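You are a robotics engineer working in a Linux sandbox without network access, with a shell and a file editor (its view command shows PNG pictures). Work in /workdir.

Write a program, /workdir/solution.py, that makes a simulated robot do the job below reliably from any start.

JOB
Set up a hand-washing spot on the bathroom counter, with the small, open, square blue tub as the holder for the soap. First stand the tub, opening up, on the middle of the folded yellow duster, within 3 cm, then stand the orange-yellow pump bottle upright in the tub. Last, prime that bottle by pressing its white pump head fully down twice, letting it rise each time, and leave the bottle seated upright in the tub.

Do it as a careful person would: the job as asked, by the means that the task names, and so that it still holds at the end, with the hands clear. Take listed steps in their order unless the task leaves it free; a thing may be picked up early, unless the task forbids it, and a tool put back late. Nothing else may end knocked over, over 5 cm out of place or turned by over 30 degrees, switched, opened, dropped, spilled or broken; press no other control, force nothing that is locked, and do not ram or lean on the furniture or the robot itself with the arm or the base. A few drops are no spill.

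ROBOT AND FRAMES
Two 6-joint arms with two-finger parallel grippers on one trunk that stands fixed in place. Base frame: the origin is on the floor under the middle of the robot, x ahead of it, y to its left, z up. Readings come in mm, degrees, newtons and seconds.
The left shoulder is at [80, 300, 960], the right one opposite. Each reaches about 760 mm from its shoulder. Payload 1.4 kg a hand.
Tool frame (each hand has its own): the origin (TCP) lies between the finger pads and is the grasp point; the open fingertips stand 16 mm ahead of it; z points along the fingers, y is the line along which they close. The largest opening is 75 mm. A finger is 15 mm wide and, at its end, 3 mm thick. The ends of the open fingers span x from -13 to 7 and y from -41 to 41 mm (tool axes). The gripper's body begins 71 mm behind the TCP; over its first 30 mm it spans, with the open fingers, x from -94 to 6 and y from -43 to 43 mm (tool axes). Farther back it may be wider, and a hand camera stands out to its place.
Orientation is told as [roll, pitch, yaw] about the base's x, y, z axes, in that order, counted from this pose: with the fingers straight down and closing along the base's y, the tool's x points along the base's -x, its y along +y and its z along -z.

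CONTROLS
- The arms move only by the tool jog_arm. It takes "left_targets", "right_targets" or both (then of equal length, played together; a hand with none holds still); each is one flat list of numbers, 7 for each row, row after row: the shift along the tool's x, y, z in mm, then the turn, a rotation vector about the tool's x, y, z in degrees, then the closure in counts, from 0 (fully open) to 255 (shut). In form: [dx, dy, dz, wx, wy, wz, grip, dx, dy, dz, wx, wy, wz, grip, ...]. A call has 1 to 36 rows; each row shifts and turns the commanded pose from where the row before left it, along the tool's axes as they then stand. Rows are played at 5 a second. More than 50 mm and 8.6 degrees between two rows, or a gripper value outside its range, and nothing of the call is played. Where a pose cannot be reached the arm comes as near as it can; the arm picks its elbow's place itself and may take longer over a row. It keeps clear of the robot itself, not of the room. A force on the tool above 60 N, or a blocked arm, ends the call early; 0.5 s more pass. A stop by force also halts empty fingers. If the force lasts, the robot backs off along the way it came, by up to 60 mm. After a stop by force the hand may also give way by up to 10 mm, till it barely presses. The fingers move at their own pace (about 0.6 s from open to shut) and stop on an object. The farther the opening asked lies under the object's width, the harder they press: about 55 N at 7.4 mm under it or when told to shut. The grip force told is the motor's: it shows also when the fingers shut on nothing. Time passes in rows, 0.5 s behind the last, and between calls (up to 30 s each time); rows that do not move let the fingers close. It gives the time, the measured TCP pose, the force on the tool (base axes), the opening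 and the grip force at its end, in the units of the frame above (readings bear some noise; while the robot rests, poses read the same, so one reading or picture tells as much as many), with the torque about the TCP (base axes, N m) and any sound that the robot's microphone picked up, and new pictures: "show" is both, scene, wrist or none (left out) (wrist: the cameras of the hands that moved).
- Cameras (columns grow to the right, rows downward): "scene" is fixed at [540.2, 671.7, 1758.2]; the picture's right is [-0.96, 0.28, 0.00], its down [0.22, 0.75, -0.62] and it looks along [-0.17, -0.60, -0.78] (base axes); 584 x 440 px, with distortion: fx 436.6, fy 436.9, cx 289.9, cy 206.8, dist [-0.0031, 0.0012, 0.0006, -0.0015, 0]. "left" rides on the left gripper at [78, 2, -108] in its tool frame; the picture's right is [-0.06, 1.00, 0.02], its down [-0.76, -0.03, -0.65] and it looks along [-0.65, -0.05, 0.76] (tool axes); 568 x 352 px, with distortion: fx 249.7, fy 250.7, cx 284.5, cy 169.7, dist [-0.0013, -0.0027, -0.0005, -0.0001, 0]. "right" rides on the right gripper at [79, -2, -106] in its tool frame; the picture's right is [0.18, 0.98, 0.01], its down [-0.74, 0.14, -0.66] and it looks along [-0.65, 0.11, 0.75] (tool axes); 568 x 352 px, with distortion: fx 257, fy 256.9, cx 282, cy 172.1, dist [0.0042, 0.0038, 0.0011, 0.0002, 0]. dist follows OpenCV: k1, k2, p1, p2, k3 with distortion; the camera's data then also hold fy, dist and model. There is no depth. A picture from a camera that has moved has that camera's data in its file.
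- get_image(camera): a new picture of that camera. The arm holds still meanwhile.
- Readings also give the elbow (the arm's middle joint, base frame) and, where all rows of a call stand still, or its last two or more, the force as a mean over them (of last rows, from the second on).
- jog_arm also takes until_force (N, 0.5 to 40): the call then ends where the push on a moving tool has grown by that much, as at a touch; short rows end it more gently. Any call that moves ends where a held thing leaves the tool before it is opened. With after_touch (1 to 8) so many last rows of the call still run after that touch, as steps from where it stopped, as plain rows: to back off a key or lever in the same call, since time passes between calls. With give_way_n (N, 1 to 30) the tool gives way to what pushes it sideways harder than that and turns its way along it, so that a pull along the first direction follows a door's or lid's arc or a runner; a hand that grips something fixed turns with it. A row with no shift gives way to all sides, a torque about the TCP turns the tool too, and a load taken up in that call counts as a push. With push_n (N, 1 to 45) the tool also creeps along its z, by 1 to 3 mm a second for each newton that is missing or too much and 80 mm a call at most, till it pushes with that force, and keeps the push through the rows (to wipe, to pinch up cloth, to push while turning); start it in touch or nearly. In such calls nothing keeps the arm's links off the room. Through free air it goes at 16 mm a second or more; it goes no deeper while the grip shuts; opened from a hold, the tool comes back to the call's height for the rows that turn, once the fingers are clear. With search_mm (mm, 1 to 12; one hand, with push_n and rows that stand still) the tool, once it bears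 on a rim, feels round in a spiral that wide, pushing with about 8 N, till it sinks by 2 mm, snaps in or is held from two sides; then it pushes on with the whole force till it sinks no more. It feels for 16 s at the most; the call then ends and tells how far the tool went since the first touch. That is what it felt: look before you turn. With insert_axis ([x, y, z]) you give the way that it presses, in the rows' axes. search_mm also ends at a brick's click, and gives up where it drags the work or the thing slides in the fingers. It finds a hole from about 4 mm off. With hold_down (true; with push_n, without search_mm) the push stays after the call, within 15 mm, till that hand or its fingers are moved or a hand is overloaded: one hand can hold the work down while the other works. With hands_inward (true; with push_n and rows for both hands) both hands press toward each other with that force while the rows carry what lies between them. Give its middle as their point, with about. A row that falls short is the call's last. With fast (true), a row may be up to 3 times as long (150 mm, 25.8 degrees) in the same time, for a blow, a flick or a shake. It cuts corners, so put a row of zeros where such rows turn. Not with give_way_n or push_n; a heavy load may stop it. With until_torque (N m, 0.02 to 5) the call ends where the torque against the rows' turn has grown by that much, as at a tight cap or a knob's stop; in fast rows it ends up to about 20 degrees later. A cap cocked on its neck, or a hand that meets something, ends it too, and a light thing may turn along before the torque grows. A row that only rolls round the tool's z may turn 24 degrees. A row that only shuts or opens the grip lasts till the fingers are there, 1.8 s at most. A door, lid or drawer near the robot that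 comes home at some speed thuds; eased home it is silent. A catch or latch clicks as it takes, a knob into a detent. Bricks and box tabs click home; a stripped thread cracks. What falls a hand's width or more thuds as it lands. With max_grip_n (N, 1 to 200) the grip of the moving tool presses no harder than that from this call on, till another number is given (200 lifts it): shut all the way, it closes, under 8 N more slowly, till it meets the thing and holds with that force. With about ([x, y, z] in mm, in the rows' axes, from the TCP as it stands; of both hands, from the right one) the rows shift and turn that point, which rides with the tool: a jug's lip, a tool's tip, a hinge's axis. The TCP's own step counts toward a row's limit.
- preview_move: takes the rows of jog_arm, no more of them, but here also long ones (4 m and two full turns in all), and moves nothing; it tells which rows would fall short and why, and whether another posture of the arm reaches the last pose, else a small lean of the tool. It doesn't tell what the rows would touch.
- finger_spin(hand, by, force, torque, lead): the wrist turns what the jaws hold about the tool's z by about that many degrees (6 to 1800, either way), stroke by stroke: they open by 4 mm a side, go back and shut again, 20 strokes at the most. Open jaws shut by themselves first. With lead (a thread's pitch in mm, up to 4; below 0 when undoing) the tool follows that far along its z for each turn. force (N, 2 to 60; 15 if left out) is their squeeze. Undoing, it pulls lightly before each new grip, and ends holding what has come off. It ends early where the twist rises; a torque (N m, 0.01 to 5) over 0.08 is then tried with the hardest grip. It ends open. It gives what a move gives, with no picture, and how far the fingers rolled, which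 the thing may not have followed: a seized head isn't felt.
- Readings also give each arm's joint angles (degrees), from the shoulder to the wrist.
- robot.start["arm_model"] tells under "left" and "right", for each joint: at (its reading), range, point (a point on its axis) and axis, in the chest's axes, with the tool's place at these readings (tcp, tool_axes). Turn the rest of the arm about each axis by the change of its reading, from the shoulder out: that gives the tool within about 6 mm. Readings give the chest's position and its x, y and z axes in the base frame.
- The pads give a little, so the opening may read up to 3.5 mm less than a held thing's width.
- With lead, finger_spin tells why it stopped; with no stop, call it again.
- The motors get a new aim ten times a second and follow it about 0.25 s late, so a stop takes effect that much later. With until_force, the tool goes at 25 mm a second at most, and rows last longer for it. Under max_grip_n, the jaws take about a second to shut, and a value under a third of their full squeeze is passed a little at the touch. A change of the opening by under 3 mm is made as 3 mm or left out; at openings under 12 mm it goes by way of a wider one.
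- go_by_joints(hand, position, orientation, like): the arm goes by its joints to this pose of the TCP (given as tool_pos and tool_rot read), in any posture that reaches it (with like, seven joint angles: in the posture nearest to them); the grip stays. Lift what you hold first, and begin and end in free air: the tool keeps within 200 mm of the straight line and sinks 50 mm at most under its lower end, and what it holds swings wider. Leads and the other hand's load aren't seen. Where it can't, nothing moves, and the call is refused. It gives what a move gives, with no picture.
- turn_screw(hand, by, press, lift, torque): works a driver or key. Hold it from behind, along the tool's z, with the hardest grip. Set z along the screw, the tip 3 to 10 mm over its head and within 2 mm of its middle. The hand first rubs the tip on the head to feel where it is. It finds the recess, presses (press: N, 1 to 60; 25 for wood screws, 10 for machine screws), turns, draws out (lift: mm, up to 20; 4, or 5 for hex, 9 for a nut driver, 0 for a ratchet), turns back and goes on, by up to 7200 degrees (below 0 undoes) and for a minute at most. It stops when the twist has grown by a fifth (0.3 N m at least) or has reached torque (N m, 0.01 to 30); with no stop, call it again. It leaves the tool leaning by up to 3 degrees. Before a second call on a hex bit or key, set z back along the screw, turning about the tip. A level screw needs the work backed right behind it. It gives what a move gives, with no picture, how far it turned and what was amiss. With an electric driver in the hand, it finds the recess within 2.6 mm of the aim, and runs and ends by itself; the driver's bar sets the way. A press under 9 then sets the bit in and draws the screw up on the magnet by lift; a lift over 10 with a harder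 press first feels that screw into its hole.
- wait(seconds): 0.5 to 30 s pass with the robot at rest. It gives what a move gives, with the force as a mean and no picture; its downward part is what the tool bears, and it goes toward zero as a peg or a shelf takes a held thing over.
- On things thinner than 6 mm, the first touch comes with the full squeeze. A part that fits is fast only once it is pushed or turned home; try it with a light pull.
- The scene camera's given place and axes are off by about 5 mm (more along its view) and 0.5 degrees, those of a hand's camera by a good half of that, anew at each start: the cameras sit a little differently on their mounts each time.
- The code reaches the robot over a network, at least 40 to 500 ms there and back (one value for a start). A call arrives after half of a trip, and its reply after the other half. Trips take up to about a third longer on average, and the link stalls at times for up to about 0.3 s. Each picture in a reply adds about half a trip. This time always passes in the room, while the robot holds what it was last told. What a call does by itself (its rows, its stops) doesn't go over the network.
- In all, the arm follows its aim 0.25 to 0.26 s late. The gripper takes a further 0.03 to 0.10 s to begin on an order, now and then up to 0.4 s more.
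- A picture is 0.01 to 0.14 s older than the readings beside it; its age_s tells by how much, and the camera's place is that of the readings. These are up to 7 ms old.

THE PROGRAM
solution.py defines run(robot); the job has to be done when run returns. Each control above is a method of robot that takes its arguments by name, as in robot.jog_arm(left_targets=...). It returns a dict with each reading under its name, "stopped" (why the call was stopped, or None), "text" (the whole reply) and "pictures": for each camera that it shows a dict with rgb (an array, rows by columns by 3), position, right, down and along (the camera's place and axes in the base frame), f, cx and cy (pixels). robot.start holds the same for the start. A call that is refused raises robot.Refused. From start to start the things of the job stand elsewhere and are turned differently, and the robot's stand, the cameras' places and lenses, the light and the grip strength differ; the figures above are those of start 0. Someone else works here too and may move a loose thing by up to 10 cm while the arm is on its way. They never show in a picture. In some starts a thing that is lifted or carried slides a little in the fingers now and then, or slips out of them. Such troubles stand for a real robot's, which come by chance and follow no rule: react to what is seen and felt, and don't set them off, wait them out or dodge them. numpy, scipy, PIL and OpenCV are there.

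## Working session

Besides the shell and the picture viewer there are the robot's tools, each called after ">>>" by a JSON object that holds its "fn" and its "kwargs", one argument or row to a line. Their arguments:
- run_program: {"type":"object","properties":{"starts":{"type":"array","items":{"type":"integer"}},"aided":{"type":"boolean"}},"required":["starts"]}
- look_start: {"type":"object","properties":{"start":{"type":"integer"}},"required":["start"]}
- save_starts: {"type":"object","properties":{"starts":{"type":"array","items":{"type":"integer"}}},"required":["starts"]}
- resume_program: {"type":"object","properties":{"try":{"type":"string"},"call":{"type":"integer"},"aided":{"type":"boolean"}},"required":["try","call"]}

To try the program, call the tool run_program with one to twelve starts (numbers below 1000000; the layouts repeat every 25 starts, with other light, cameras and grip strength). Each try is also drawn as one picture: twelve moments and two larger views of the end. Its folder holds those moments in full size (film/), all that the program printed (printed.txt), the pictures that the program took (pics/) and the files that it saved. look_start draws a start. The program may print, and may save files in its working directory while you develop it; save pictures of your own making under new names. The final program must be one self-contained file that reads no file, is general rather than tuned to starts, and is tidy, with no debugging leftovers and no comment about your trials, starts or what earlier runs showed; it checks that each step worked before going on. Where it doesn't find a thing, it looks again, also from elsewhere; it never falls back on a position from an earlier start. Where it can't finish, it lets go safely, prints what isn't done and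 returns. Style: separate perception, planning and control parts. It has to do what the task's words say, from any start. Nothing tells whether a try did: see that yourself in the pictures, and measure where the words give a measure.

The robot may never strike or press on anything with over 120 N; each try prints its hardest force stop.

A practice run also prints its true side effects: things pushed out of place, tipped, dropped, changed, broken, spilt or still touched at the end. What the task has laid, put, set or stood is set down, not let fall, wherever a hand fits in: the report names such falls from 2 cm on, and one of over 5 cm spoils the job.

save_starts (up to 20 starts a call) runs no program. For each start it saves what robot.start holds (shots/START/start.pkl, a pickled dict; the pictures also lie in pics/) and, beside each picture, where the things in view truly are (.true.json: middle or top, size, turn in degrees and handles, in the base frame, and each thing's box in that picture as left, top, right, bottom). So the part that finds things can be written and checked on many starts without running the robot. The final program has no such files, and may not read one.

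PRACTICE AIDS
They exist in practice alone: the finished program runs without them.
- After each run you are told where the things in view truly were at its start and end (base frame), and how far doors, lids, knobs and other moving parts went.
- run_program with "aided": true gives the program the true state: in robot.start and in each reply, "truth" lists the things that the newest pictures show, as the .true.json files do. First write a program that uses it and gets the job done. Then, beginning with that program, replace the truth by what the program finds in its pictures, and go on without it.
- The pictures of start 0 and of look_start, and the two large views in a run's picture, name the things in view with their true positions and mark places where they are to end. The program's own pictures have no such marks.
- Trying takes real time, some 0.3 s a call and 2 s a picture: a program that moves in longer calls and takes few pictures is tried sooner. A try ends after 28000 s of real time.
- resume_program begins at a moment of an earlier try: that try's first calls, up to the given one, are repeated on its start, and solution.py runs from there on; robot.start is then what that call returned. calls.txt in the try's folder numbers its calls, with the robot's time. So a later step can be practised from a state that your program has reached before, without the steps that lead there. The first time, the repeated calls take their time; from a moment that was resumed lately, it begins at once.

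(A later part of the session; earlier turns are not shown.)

View /workdir/v/hand.png

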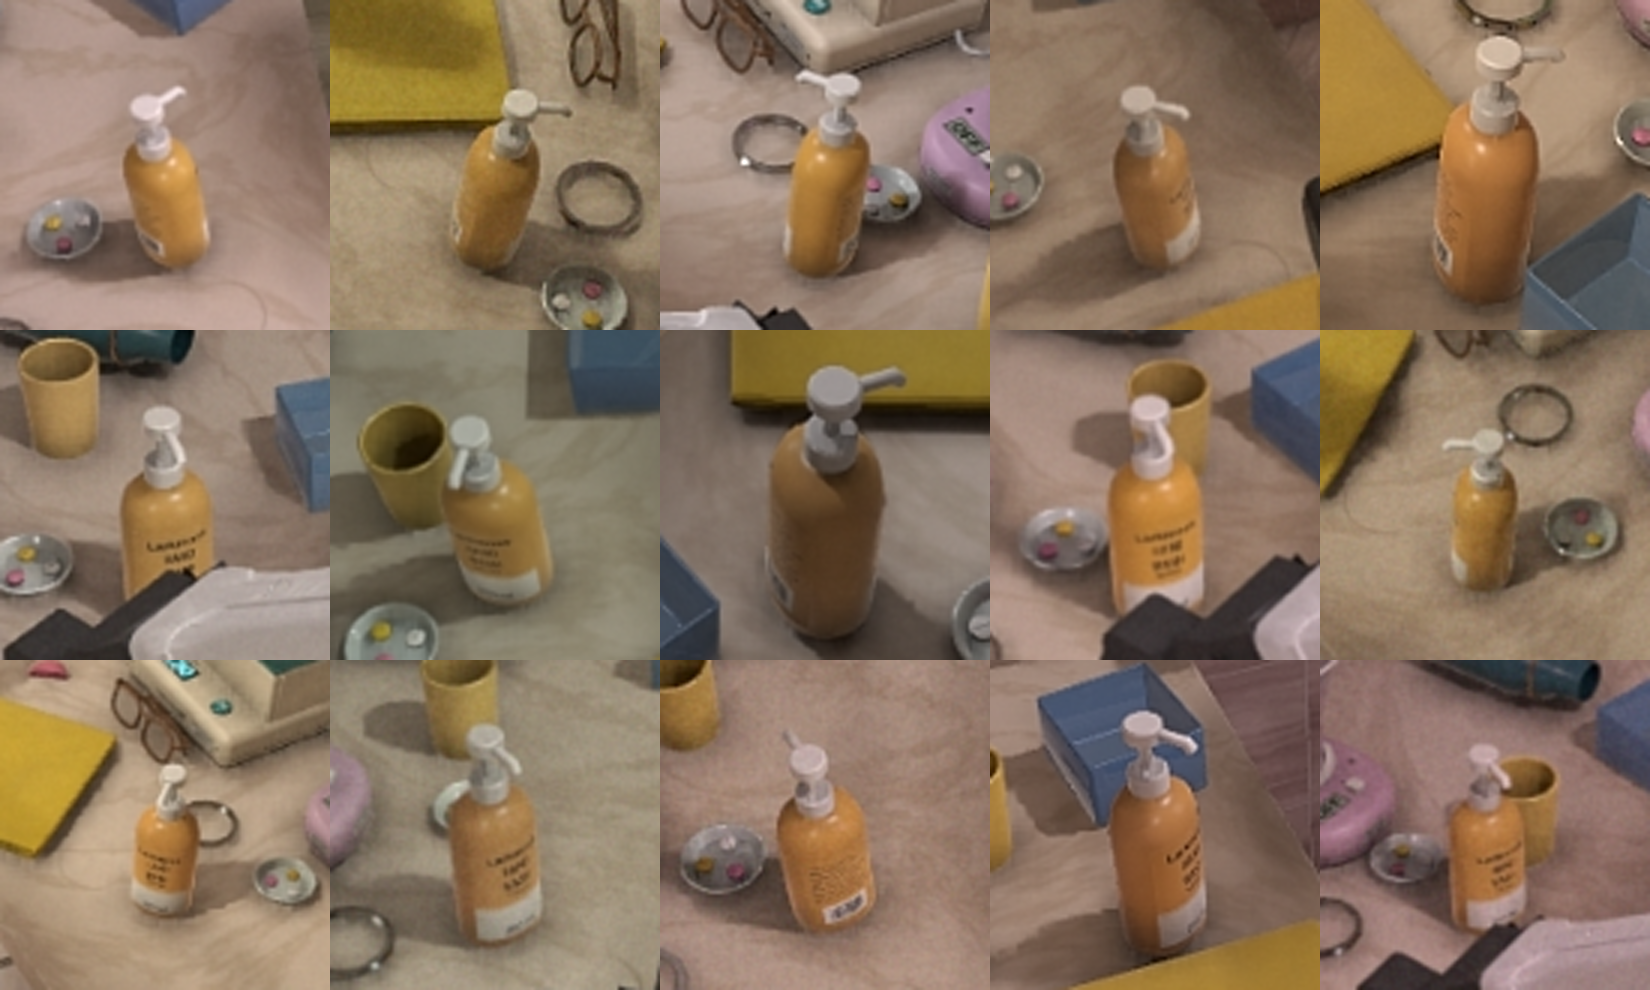

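View /workdir/v/dete.png

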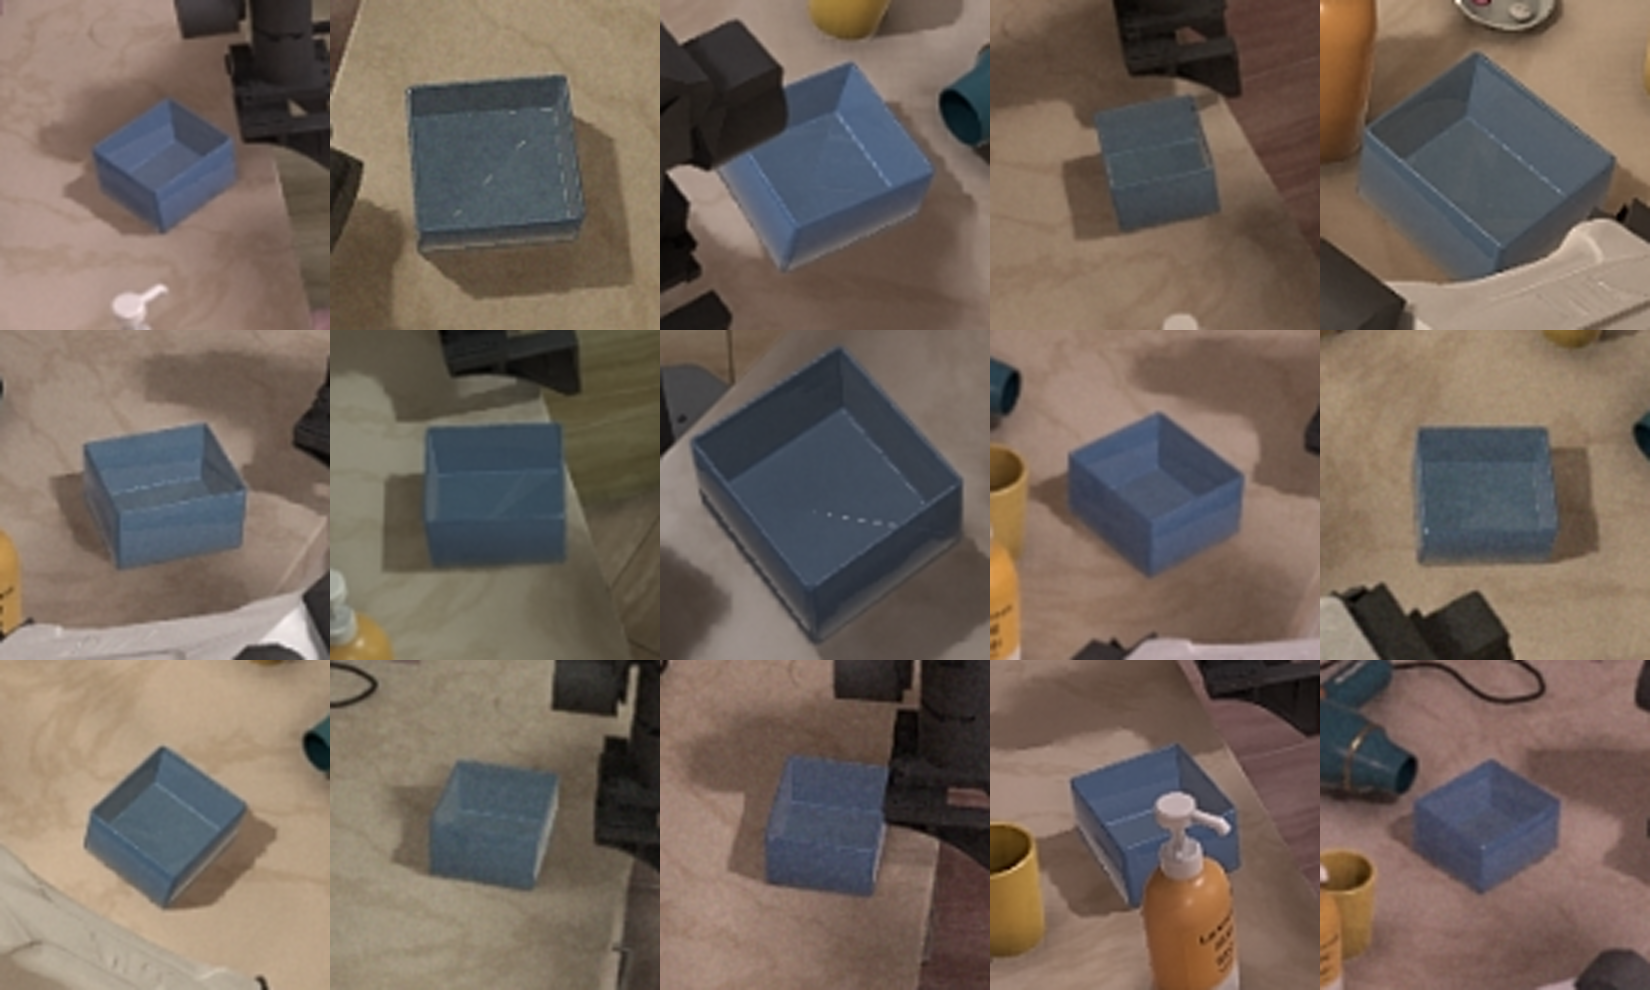

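```bash
mkdir -p /workdir/dev; cd /workdir/dev; cat > base.py <<'E'
import pickle
import numpy as np
from scipy.spatial.transform import Rotation as Rot
R0=np.diag([-1.,1.,-1.])
def rot_of(rpy): return Rot.from_euler('xyz',rpy,degrees=True).as_matrix()@R0
def rpy_of(R): return Rot.from_matrix(R@R0).as_euler('xyz',degrees=True)
def rv(v): return Rot.from_rotvec(v,degrees=True).as_matrix()
def vr(R): return Rot.from_matrix(R).as_rotvec(degrees=True)
def att(az,tilt,roll=0): return rv([0,0,az])@rv([0,-tilt,0])@R0@rv([0,0,roll])
class Kin:
    J=[0,1,3,4,5,6]
    def __init__(s,start,side):
        m=start['arm_model'][side]; c=np.array(start['chest position'])
        s.at=np.array(m['at'])[s.J]; s.lim=np.array(m['range'])[s.J]
        s.pt=np.array(m['point'])[s.J]+c; s.ax=np.array(m['axis'])[s.J]; s.ax/=np.linalg.norm(s.ax,axis=1)[:,None]
        s.tcp=np.array(m['tcp'])+c; s.R=Rot.from_matrix(np.array(m['tool_axes']).T).as_matrix()
    def fk(s,q):
        R=np.eye(3);t=np.zeros(3);P=[];A=[]
        Rs=Rot.from_rotvec(s.ax*(q-s.at)[:,None],degrees=True).as_matrix()
        for i in range(6):
            P.append(R@s.pt[i]+t);A.append(R@s.ax[i])
            t=t+R@(s.pt[i]-Rs[i]@s.pt[i]);R=R@Rs[i]
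        return R@s.tcp+t,R@s.R,np.array(P),np.array(A)
    def ik(s,p,R,q=None):
        q=s.at.copy() if q is None else q.copy()
        for i in range(60):
            pp,RR,P,A=s.fk(q)
            e=np.r_[p-pp,200*np.radians(vr(R@RR.T))]
            if np.linalg.norm(e)<0.2: break
            Jm=np.r_[np.cross(A,pp-P).T,200*A.T]
            d=np.degrees(np.linalg.solve(Jm.T@Jm+100*np.eye(6),Jm.T@e))
            d*=min(1,20/np.abs(d).max())
            q=np.clip(q+d,s.lim[:,0],s.lim[:,1]); q[2]=max(q[2],18)
        return q,np.linalg.norm(e)
LOG=[]
class Arm:
    def __init__(s,robot,side):
        s.r=robot;s.side=side;s.take(robot.start);s.cp=s.p.copy();s.cR=s.R.copy();s.g=0
    def take(s,r):
        s.last=r;s.p=np.array(r[s.side+'_tool_pos']);s.R=rot_of(r[s.side+'_tool_rot']);s.f=np.array(r[s.side+'_wrist_force']);s.w=r[s.side+'_width'];s.q=np.array(r[s.side+'_joint angles'])[Kin.J]
    def go(s,p=None,R=None,g=None,step=30,turn=7,hold=0,tag='',**kw):
        p=s.cp if p is None else np.array(p,float);R=s.cR if R is None else R
        if g is not None: s.g=g
        w=vr(s.cR.T@R);n=int(max(1,np.ceil(np.linalg.norm(p-s.cp)/step),np.ceil(np.linalg.norm(w)/turn)))
        rows=[];Rc=s.cR
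        for i in range(n):
            rows.append([*(Rc.T@(p-s.cp)/n),*(w/n),s.g]);Rc=Rc@rv(w/n)
        rows+=[[0,0,0,0,0,0,s.g]]*hold
        for i in range(0,len(rows),36):
            r=s.r.jog_arm(**{s.side+'_targets':[float(x) for row in rows[i:i+36] for x in row]},**kw)
        s.cp=p.copy();s.cR=R.copy();s.take(r)
        LOG.append(dict(tag=tag,side=s.side,cp=s.cp.copy(),cR=s.cR.copy(),r=r))
        print(tag,s.side,'t',r['time_s'],'p',s.p,'err',np.round(s.p-s.cp,1),np.round(vr(s.R@s.cR.T),1),'f',s.f,'w',s.w,r[s.side+'_grasp_force'],r['stopped'])
        return r
def truth(r,name):
    t=r['truth']
    if isinstance(t,dict): t=t.get('things',t)
    for x in t:
        if x['name']==name: return x
def dump(robot): pickle.dump(dict(start=robot.start,log=LOG),open('log.pkl','wb'))
E
cat > e1.py <<'E'
def run(robot):
    try: main(robot)
    finally: dump(robot)
def main(robot):
    print(type(robot.start['truth']), str(robot.start['truth'])[:300]); print([a for a in dir(robot) if not a.startswith('_')])
    L=Arm(robot,'left');R=Arm(robot,'right')
    L.go(tag='zero');L.go(tag='zero')
    r=L.go([300,300,1080],att(0,0),tag='up',show='both');print(r['text']);print(r.keys())
    L.go(tag='zero');L.go(tag='zero',hold=4)
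    R.go([300,-300,1050],att(0,0),tag='up',show='both')
    R.go([380,-290,1030],att(5,15),tag='look',show='wrist')
    R.go([400,-330,1000],att(32,25),tag='look',show='wrist')
    R.go([440,-350,980],att(32,25),tag='look',show='wrist',g=120)
    R.go([300,-400,1100],att(0,10),tag='away',show='wrist',g=255)
    L.go([380,290,1080],att(0,15),tag='look',show='wrist')
    L.go([380,130,1080],att(-30,30),tag='look',show='wrist')
    L.go([430,80,1040],att(-30,45),tag='look',show='wrist')
    L.go([470,58,1020],att(-30,55),tag='look',show='both')
    for d in ([0,0,3],[0,0,3],[0,0,3],[0,0,-3],[0,0,-3],[0,0,-3],[0,3,0],[0,3,0],[0,3,0],[0,-3,0],[0,-3,0],[0,-3,0]):
        L.go(L.cp+d,tag='small')
    r=robot.preview_move(left_targets=[0,0,400,0,0,0,0]);print(r)
E
cat base.py e1.py > ../solution.py
```

```text
(no output)
```

>>> {"fn": "run_program", "kwargs": {
  "starts": [0],
  "aided": true
}}

```text
start 0: the program ran to its end; ended at 29 s after 27 calls; force stops 0; side effects: none; picture: runs/002_start0/film.png
truly, at the start (base frame, mm): detergent cup middle [473.0, -276.0, 906.0], turned 122.0 degrees; folded duster middle [488.0, 288.0, 888.0]; hand wash pump bottle middle [537.0, 19.0, 946.0], turned -59.0 degrees; hand wash pump bottle pump middle [532.0, 16.0, 1042.0], slid to -0.0 (shut 0.0, open 12.0); spectacles middle [657.0, 226.0, 899.0], turned -107.0 degrees; dental retainer middle [666.0, 403.0, 883.0], turned -12.0 degrees; counter top right drawer middle [579.0, -560.0, 709.0], slid to 0.0 (shut 0.0, open 391.0); tablet middle [631.0, -24.0, 884.0], turned 93.0 degrees; pill dish middle [622.0, -13.0, 884.0], turned -15.0 degrees; rinsing cup middle [706.0, -135.0, 916.0], turned -50.0 degrees; silver bangle middle [690.0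, 89.0, 882.0], turned -4.0 degrees; tablet middle [625.0, -1.0, 884.0], turned -15.0 degrees; ultrasonic cleaner start button middle [739.0, 186.0, 925.0], slid to -0.0 (shut 0.0, open 3.0)
truly, at the end (base frame, mm): detergent cup middle [473.0, -276.0, 906.0], turned 122.0 degrees; folded duster middle [488.0, 288.0, 888.0]; hand wash pump bottle middle [537.0, 19.0, 946.0], turned -59.0 degrees; washer cup top [473.0, -276.0, 882.0], turned 122.0 degrees; hand wash pump bottle pump middle [532.0, 16.0, 1042.0], slid to -0.0 (shut 0.0, open 12.0); tablet middle [625.0, -1.0, 884.0], turned -15.0 degrees; pill dish middle [622.0, -13.0, 884.0], turned -15.0 degrees; tablet middle [631.0, -24.0, 884.0], turned 93.0 degrees; silver bangle middle [690.0, 89.0, 882.0], turned -4.0 degrees; spectacles middle [657.0, 226.0, 899.0], turned -107.0 degrees; facial steamer switch middle [741.0, -34.0, 923.0], slid to 0.0 (shut 0.0, open 12.0); ultrasonic cleaner start button middle [739.0, 186.0, 925.0], slid to -0.0 (shut 0.0, open 3.0); rinsing cup middle [706.0, -135.0, 916.0], turned -50.0 degrees; facial steamer middle [796.0, -24.0, 964.0], turned -94.0 degrees; ultrasonic cleaner middle [805.0, 236.0, 931.0], turned -94.0 degrees; dental retainer middle [666.0, 403.0, 883.0], turned -12.0 degrees
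truly, parts that move: hand wash pump bottle pump slides from 0 (shut) to 12 (open) mm: -0 at the start, -0 to -0 on the way, -0 at the end; counter top right drawer slides from 0 (shut) to 391 (open) mm: 0 at the start, 0 to 0 on the way, 0 at the end; ultrasonic cleaner start button slides from 0 (shut) to 3 (open) mm: -0 at the start, -0 to -0 on the way, -0 at the end; hair dryer switch slides from 0 (shut) to 18 (open) mm: 0 at the start, 0 to 0 on the way, 0 at the end; straightener jaw turns from 0 (shut) to 10 (open) degrees: -0 at the start, -0 to -0 on the way, -0 at the end; facial steamer switch slides from 0 (shut) to 12 (open) mm: 0 at the start, 0 to 0 on the way, 0 at the end; ultraviolet steriliser start button slides from 0 (shut) to 3 (open) mm: -0 at the start, -0 to -0 on the way, -0 at the end
clear posture reaches the last pose from here)', 'truth': [{'name': 'detergent cup', 'centre': [473.0, -276.0, 906.0], 'size': [90.0, 100.0, 55.0], 'yaw': 122.0, 'tilt': 0, 'foot_top_z': [878.0, 933.0]}, {'name': 'folded duster', 'centre': [488.0, 288.0, 888.0], 'corners': [[419.0, 407.0, 879.0], [366.0, 221.0, 893.0], [556.0, 169.0, 879.0], [607.0, 355.0, 897.0]], 'top_z': 898.0}, {'name': 'hand wash pump bottle', 'centre': [537.0, 19.0, 946.0], 'size': [60.0, 50.0, 136.0], 'yaw': -59.0, 'tilt': 0, 'foot_top_z': [878.0, 1014.0]}, {'name': 'washer cup', 'top': [473.0, -276.0, 882.0], 'size': [84.0, 94.0], 'yaw': 122.0}, {'name': 'hand wash pump bottle pump', 'centre': [532.0, 16.0, 1042.0], 'handles': [[537.0, 19.0, 1048.0]], 'moves': 'slides', 'axis': [0.0, 0.0, -1.0], 'now': -0.0, 'shut_open': [0.0, 12.0]}, {'name': 'tablet', 'centre': [625.0, -1.0, 884.0], 'size': [13.0, 13.0, 6.0], 'yaw': -15.0, 'tilt': 0, 'foot_top_z': [881.0, 887.0]}, {'name': 'pill dish',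 'centre': [622.0, -13.0, 884.0], 'size': [62.0, 62.0, 11.0], 'yaw': -15.0, 'tilt': 0, 'foot_top_z': [878.0, 889.0]}, {'name': 'tablet', 'centre': [631.0, -24.0, 884.0], 'size': [13.0, 13.0, 6.0], 'yaw': 93.0, 'tilt': 0, 'foot_top_z': [881.0, 887.0]}, {'name': 'silver bangle', 'centre': [690.0, 89.0, 882.0], 'size': [73.0, 74.0, 11.0], 'yaw': -4.0, 'tilt': 0, 'foot_top_z': [877.0, 888.0]}, {'name': 'spectacles', 'centre': [657.0, 226.0, 899.0], 'size': [138.0, 50.0, 41.0], 'yaw': -107.0, 'tilt': 0, 'foot_top_z': [878.0, 919.0]}, {'name': 'facial steamer switch', 'centre': [741.0, -34.0, 923.0], 'handles': [[741.0, -34.0, 924.0]], 'moves': 'slides', 'axis': [-0.08, -1.0, 0.0], 'now': 0.0, 'shut_open': [0.0, 12.0]}, {'name': 'ultrasonic cleaner start button', 'centre': [739.0, 186.0, 925.0], 'handles': [[739.0, 186.0, 928.0]], 'moves': 'slides', 'axis': [0.0, 0.0, -1.0], 'now': -0.0, 'shut_open': [0.0, 3.0]}, {'name': 'rinsing cup', 'centre': [706.0, -135.0, 916.0], 'size': [60.0, 57.0, 75.0], 'yaw': -50.0, 'tilt': 0, 'foot_top_z': [878.0, 953.0]}, {'name': 'facial steamer', 'centre': [796.0, -24.0, 964.0], 'size': [136.0, 172.0, 171.0], 'yaw': -94.0, 'tilt': 0, 'foot_top_z': [878.0, 1049.0]}, {'name': 'ultrasonic cleaner', 'centre': [805.0, 236.0, 931.0], 'size': [210.0, 177.0, 105.0], 'yaw': -94.0, 'tilt': 0, 'foot_top_z': [878.0, 983.0]}, {'name': 'dental retainer', 'centre': [666.0, 403.0, 883.0], 'size': [62.0, 45.0, 11.0], 'yaw': -12.0, 'tilt': 0, 'foot_top_z': [877.0, 888.0]}], 'pictures': {}}
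```

```bash
cd /workdir/runs/002_start0; ls . pics; cut -c1-330 printed.txt | head -70; head -5 calls.txt | cut -c1-200
```

```text
.:
calls.txt
film
film.png
log.pkl
pics
printed.txt
solution.py

pics:
000_left.json
000_left.png
000_right.json
000_right.png
000_scene.json
000_scene.png
003_left.json
003_left.png
003_scene.json
003_scene.png
006_right.json
006_right.png
006_scene.json
006_scene.png
007_right.json
007_right.png
008_right.json
008_right.png
009_right.json
009_right.png
010_right.json
010_right.png
012_left.json
012_left.png
013_left.json
013_left.png
014_left.json
014_left.png
015_left.json
015_left.png
015_scene.json
015_scene.png
<class 'list'> [{'name': 'detergent cup', 'centre': [473.0, -276.0, 906.0], 'size': [90.0, 100.0, 55.0], 'yaw': 122.0, 'tilt': 0, 'foot_top_z': [878.0, 933.0]}, {'name': 'folded duster', 'centre': [488.0, 288.0, 888.0], 'corners': [[419.0, 407.0, 879.0], [366.0, 221.0, 893.0], [556.0, 169.0, 879.0], [607.0, 355.0,
['Refused', 'start']
zero left t 0.8 p [307.5 299.7 885.4] err [ 0.  -0.2  0. ] [ 0.   0.  -0.1] f [ 0.1 -0.2 -0.2] w 74.9 0.0 None
zero left t 1.6 p [307.5 299.7 885.4] err [ 0.  -0.2  0. ] [ 0.   0.  -0.1] f [ 0.7 -0.1  0.2] w 74.9 0.0 None
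up left t 3.4 p [ 304.2  300.2 1031.5] err [  4.2   0.2 -48.5] [ 0.5 -0.7 -0.3] f [-1.5 -0.3 -3.2] w 74.9 0.1 None
time_s: 3.4
left_tool_pos: [304.2, 300.2, 1031.5]
left_tool_rot: [0.5, -0.7, -0.3]
left_wrist_force: [-1.5, -0.3, -3.2]
left_ft_torque: [0.02, -0.08, -0.02]
left_width: 74.9
left_grasp_force: 0.1
left_joint angles: [0.3, 3.9, 0.0, 88.7, 86.7, 90.5, 0.0]
left_elbow: [98.1, 300.1, 1222.9]
left hand out of reach, approached as far as the arm can: row 6 (row 6: joint 4 at its end (1 is at the shoulder); short by 17.0 mm and 0.0 degrees)
right_tool_pos: [305.4, -300.9, 884.5]
right_tool_rot: [0.4, -0.1, -0.1]
right_wrist_force: [-0.6, 0.4, 0.4]
right_ft_torque: [0.01, -0.04, -0.05]
right_width: 74.9
right_grasp_force: 0.0
right_joint angles: [-0.4, 7.9, 0.0, 118.5, 53.6, 89.6, -0.3]
right_elbow: [116.0, -300.0, 1221.9]
left joints allow a turn about the tool's z of: [110.0, -110.0]
chest position: [-0.1, -0.0, 960.0]
chest axes: [[1.0, 0.0, 0.0], [0.0, 1.0, 0.0], [0.0, 0.0, 1.0]]
dict_keys(['stopped', 'text', 'time_s', 'left_tool_pos', 'left_tool_rot', 'left_wrist_force', 'left_ft_torque', 'left_width', 'left_grasp_force', 'left_joint angles', 'left_elbow', 'left hand out of reach, approached as far as the arm can', 'right_tool_pos', 'right_tool_rot', 'right_wrist_force', 'right_ft_torque', 'right_width'
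zero left t 4.3 p [ 304.2  300.2 1031.5] err [  4.2   0.2 -48.5] [ 0.5 -0.7 -0.3] f [-2.   1.1 -2.1] w 74.9 0.0 None
zero left t 5.9 p [ 304.2  300.2 1031.5] err [  4.2   0.2 -48.5] [ 0.5 -0.7 -0.3] f [-2.1  0.2 -2.2] w 74.9 0.1 None
up right t 7.7 p [ 299.7 -300.9 1032.8] err [ -0.3  -0.9 -17.2] [ 0.1  0.1 -0. ] f [-5.7 -1.1 -4.4] w 74.9 0.0 None
look right t 9.0 p [ 380.7 -291.5 1018.4] err [  0.7  -1.5 -11.6] [-0.2 -0.6 -0.6] f [-0.5 -0.5  1.7] w 74.9 0.1 None
look right t 10.6 p [ 401.5 -329.6  986.7] err [  1.5   0.4 -13.3] [-0.4  0.1 -0.3] f [2.9 0.6 2.2] w 74.9 0.1 None
look right t 11.7 p [ 437.2 -348.1  965.6] err [ -2.8   1.9 -14.4] [-0.1  0.4 -0.1] f [-6.8  1.2 -2.5] w 39.9 0.1 None
away right t 13.7 p [ 312.2 -395.  1069.8] err [ 12.2   5.  -30.2] [ 0.7 -1.1  3. ] f [ 0.3  0.7 -1.9] w 0.0 42.5 None
look left t 15.2 p [ 378.8  290.6 1035.3] err [ -1.2   0.6 -44.7] [-0.1  0.  -0. ] f [ 0.9 -0.1  0.6] w 74.9 0.1 None
look left t 17.0 p [ 381.5  131.2 1034.8] err [  1.5   1.2 -45.2] [0.1 0.2 0.5] f [0.4 0.2 0.5] w 74.9 0.1 None
look left t 18.3 p [ 431.2   80.3 1000.1] err [  1.2   0.3 -39.9] [-0.5 -0.7 -0.4] f [ 0.9 -0.1  2.3] w 74.9 0.0 None
look left t 19.3 p [471.4  56.9 981.4] err [  1.4  -1.1 -38.6] [-0.3 -0.4 -0.2] f [0.7 0.4 1.7] w 74.9 0.1 None
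small left t 20.2 p [471.2  57.7 980.7] err [  1.2  -0.3 -42.3] [-0.2 -0.3 -0.2] f [-2.   1.7  0.2] w 74.9 0.1 None
small left t 21.0 p [470.   58.3 979.8] err [  0.    0.3 -46.2] [ 0.1  0.1 -0.2] f [-1.7  1.3 -2. ] w 74.9 0.1 None
small left t 21.8 p [470.5  57.9 982.3] err [  0.5  -0.1 -46.7] [ 0.1  0.2 -0.2] f [-4.7  3.3 -2.5] w 74.9 0.0 None
small left t 22.6 p [470.8  58.  982.3] err [  0.8   0.  -43.7] [ 0.1  0.1 -0.2] f [-1.4  0.7  0.1] w 74.9 0.0 None
small left t 23.4 p [471.9  57.4 983.4] err [  1.9  -0.6 -39.6] [-0.2 -0.3 -0.2] f [0.3 0.3 1.8] w 74.9 0.1 None
small left t 24.2 p [472.1  57.7 981.3] err [  2.1  -0.3 -38.7] [-0.2 -0.3 -0.2] f [0.3 0.4 2.8] w 74.9 0.0 None
small left t 25.0 p [471.7  59.3 978.7] err [  1.7  -1.7 -41.3] [-0.1 -0.2 -0.1] f [ 3.8 -2.2  2.5] w 74.9 0.1 None
small left t 25.8 p [471.   61.8 975.4] err [  1.   -2.2 -44.6] [0.1 0.1 0.1] f [ 1.8 -1.3  1.3] w 74.9 0.0 None
small left t 26.6 p [471.5  65.2 972.9] err [  1.5  -1.8 -47.1] [0.1 0.3 0.1] f [ 0.1 -1.7 -1.3] w 74.9 0.0 None
small left t 27.4 p [471.   63.8 972.8] err [  1.   -0.2 -47.2] [0.2 0.2 0.1] f [-1.8  0.7 -0.3] w 74.9 0.1 None
small left t 28.2 p [470.2  62.8 972.6] err [  0.2   1.8 -47.4] [ 0.3  0.3 -0.1] f [-2.6  2.3 -1. ] w 74.9 0.1 None
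small left t 29.0 p [469.3  60.5 973.2] err [ -0.7   2.5 -46.8] [ 0.2  0.2 -0.2] f [-3.4  2.5 -1.6] w 74.9 0.1 None
{'stopped': None, 'text': 'left hand would fall short: row 1 (row 1: the arm is stretched; short by 118.0 mm and 0.0 degrees; no clear posture reaches the last pose from here)', 'left hand would fall short': 'row 1 (row 1: the arm is stretched; short by 118.0 mm and 0.0 degrees; no clear posture reaches the last pose from here)'
1 0.8 s jog_arm
2 1.6 s jog_arm
3 3.4 s jog_arm
4 4.3 s jog_arm
5 5.9 s jog_arm
```

View /workdir/runs/002_start0/film.png

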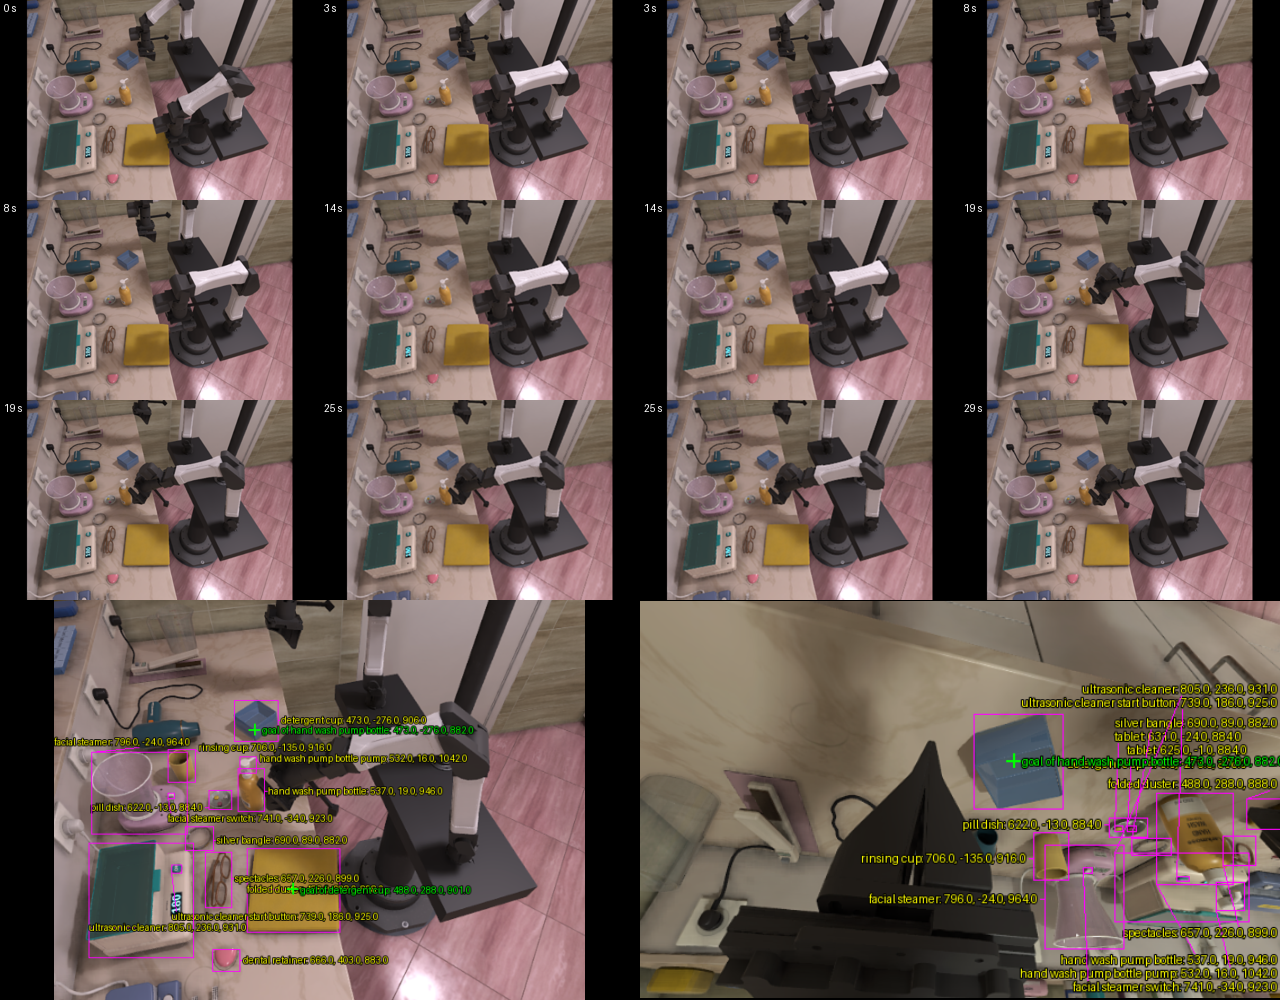

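```bash
cd /workdir; cat > dev/mont.py <<'E'
import sys,cv2,numpy as np,os
def mont(files,out,cols=3,scale=1.0):
    ims=[]
    for f in files:
        im=cv2.imread(f) if isinstance(f,str) else f
        if isinstance(f,str):
            if 'scene' not in f and 'film' not in f: im=np.ascontiguousarray(im[::-1,::-1])
            im=cv2.resize(im,None,fx=scale,fy=scale,interpolation=cv2.INTER_CUBIC if scale>1 else cv2.INTER_AREA)
            cv2.putText(im,os.path.basename(f)[:-4],(3,14),0,0.5,(0,255,0),1)
        ims.append(im)
    h=max(i.shape[0] for i in ims);w=max(i.shape[1] for i in ims)
    n=-(-len(ims)//cols);M=np.zeros((n*h,cols*w,3),np.uint8)
    for k,i in enumerate(ims): M[k//cols*h:k//cols*h+i.shape[0],k%cols*w:k%cols*w+i.shape[1]]=i
    cv2.imwrite(out,M)
if __name__=='__main__': mont(sys.argv[3:],'/workdir/v/m.png',int(sys.argv[1]),float(sys.argv[2]))
E
cd runs/002_start0/pics; python3 /workdir/dev/mont.py 3 1 003_left.png 006_right.png 007_right.png 008_right.png 009_right.png 012_left.png 013_left.png 014_left.png 015_left.png
```

```text
(no output)
```

View /workdir/v/m.png

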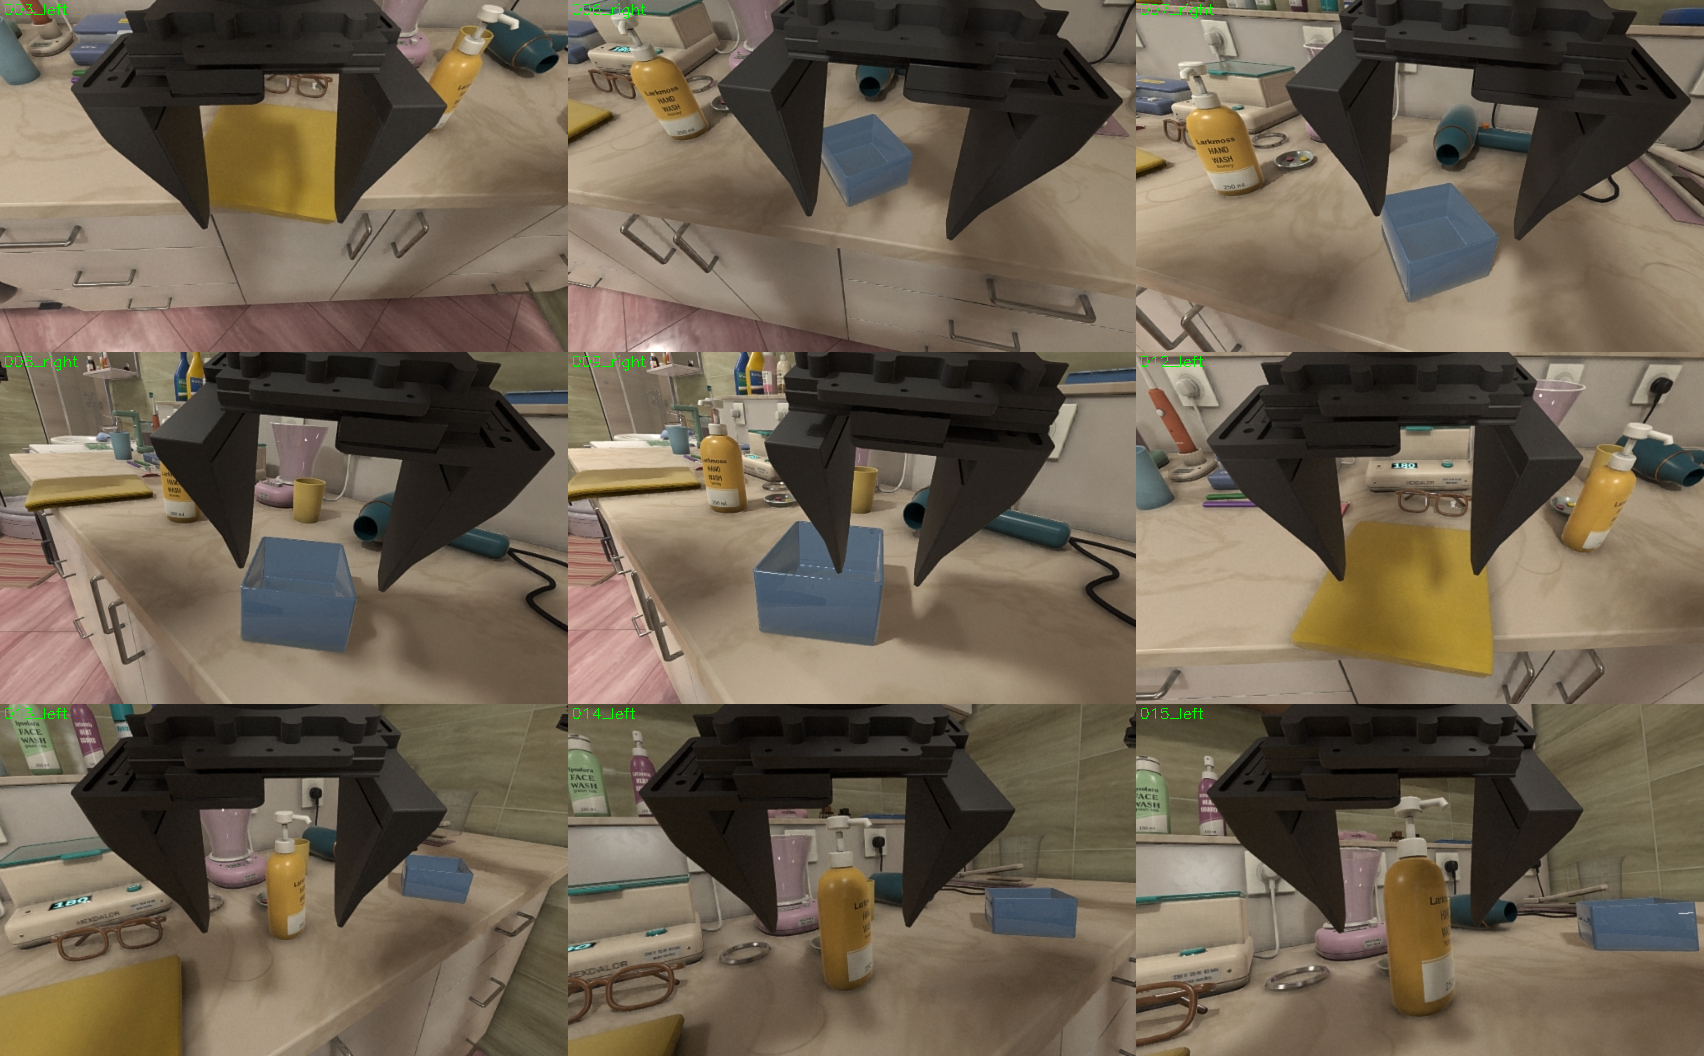

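```bash
cd /workdir/dev; cat > ov.py <<'E'
import pickle,cv2,numpy as np,sys
from base import *
from mont import mont
def proj(c,P):
    M=np.array([c['right'],c['down'],c['along']]);X=(np.asarray(P,float)-c['position'])@M.T
    return np.c_[X[:,0]/X[:,2]*c['f']+c['cx'],X[:,1]/X[:,2]*c['fy']+c['cy']]
def draw(c,T,S=2,tool=None):
    im=cv2.resize(c['rgb'][...,::-1],None,fx=S,fy=S,interpolation=cv2.INTER_CUBIC)
    def pl(P,col,closed=True):
        cv2.polylines(im,[np.int32(np.clip((proj(c,P)+.5)*S-.5,-1e4,1e4)*16)],closed,col,1,cv2.LINE_AA,4)
    T={x['name']:x for x in T}
    t=T['detergent cup'];Rz=rv([0,0,t['yaw']])
    for z in(-27.5,27.5): pl(np.array([[45,50,z],[-45,50,z],[-45,-50,z],[45,-50,z]])@Rz.T+t['centre'],(0,255,0))
    t=T['hand wash pump bottle'];Rz=rv([0,0,t['yaw']]);a=np.linspace(0,6.28,30)
    for z,rx,ry in((0,30,25),(100,30,25),(136,13,13),(170,12,12)): pl(np.c_[rx*np.cos(a),ry*np.sin(a),a*0+z-68]@Rz.T+t['centre'],(0,0,255))
    pl(T['folded duster']['corners'],(255,0,0))
    if tool:
        p,R,w=tool
        for s in(-1,1): pl(np.array([[0,s*w/2,16],[0,s*w/2,0],[0,s*w/2,-30]])@R.T+p,(0,255,255),False)
    return im
if __name__=='__main__':
    D=pickle.load(open(sys.argv[1]+'/log.pkl','rb'));ims=[]
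    for e in D['log']:
        r=e['r'];s=e['side']
        if s in r['pictures'] and e['tag']=='look':
            c=r['pictures'][s];p=np.array(r[s+'_tool_pos']);R=rot_of(r[s+'_tool_rot'])
            print(np.round(R.T@(c['position']-p),1),np.round(R.T@c['along'],3))
            ims.append(draw(c,D['start']['truth'],1.5,(p,R,r[s+'_width']))[::-1,::-1])
    mont(ims[1:],'/workdir/v/m.png',2)
E
python3 ov.py ../runs/002_start0
```

```text
[  78.1   -1.9 -105.3] [-0.652  0.115  0.749]
[  78.1   -1.5 -105.3] [-0.652  0.115  0.749]
[  78.4   -1.6 -105.3] [-0.653  0.115  0.749]
[  78.4    2.4 -108.5] [-0.647 -0.048  0.761]
[  78.1    2.  -108.3] [-0.647 -0.047  0.761]
[  78.5    2.3 -108.6] [-0.647 -0.048  0.761]
[  78.3    2.5 -108.4] [-0.648 -0.049  0.76 ]
```

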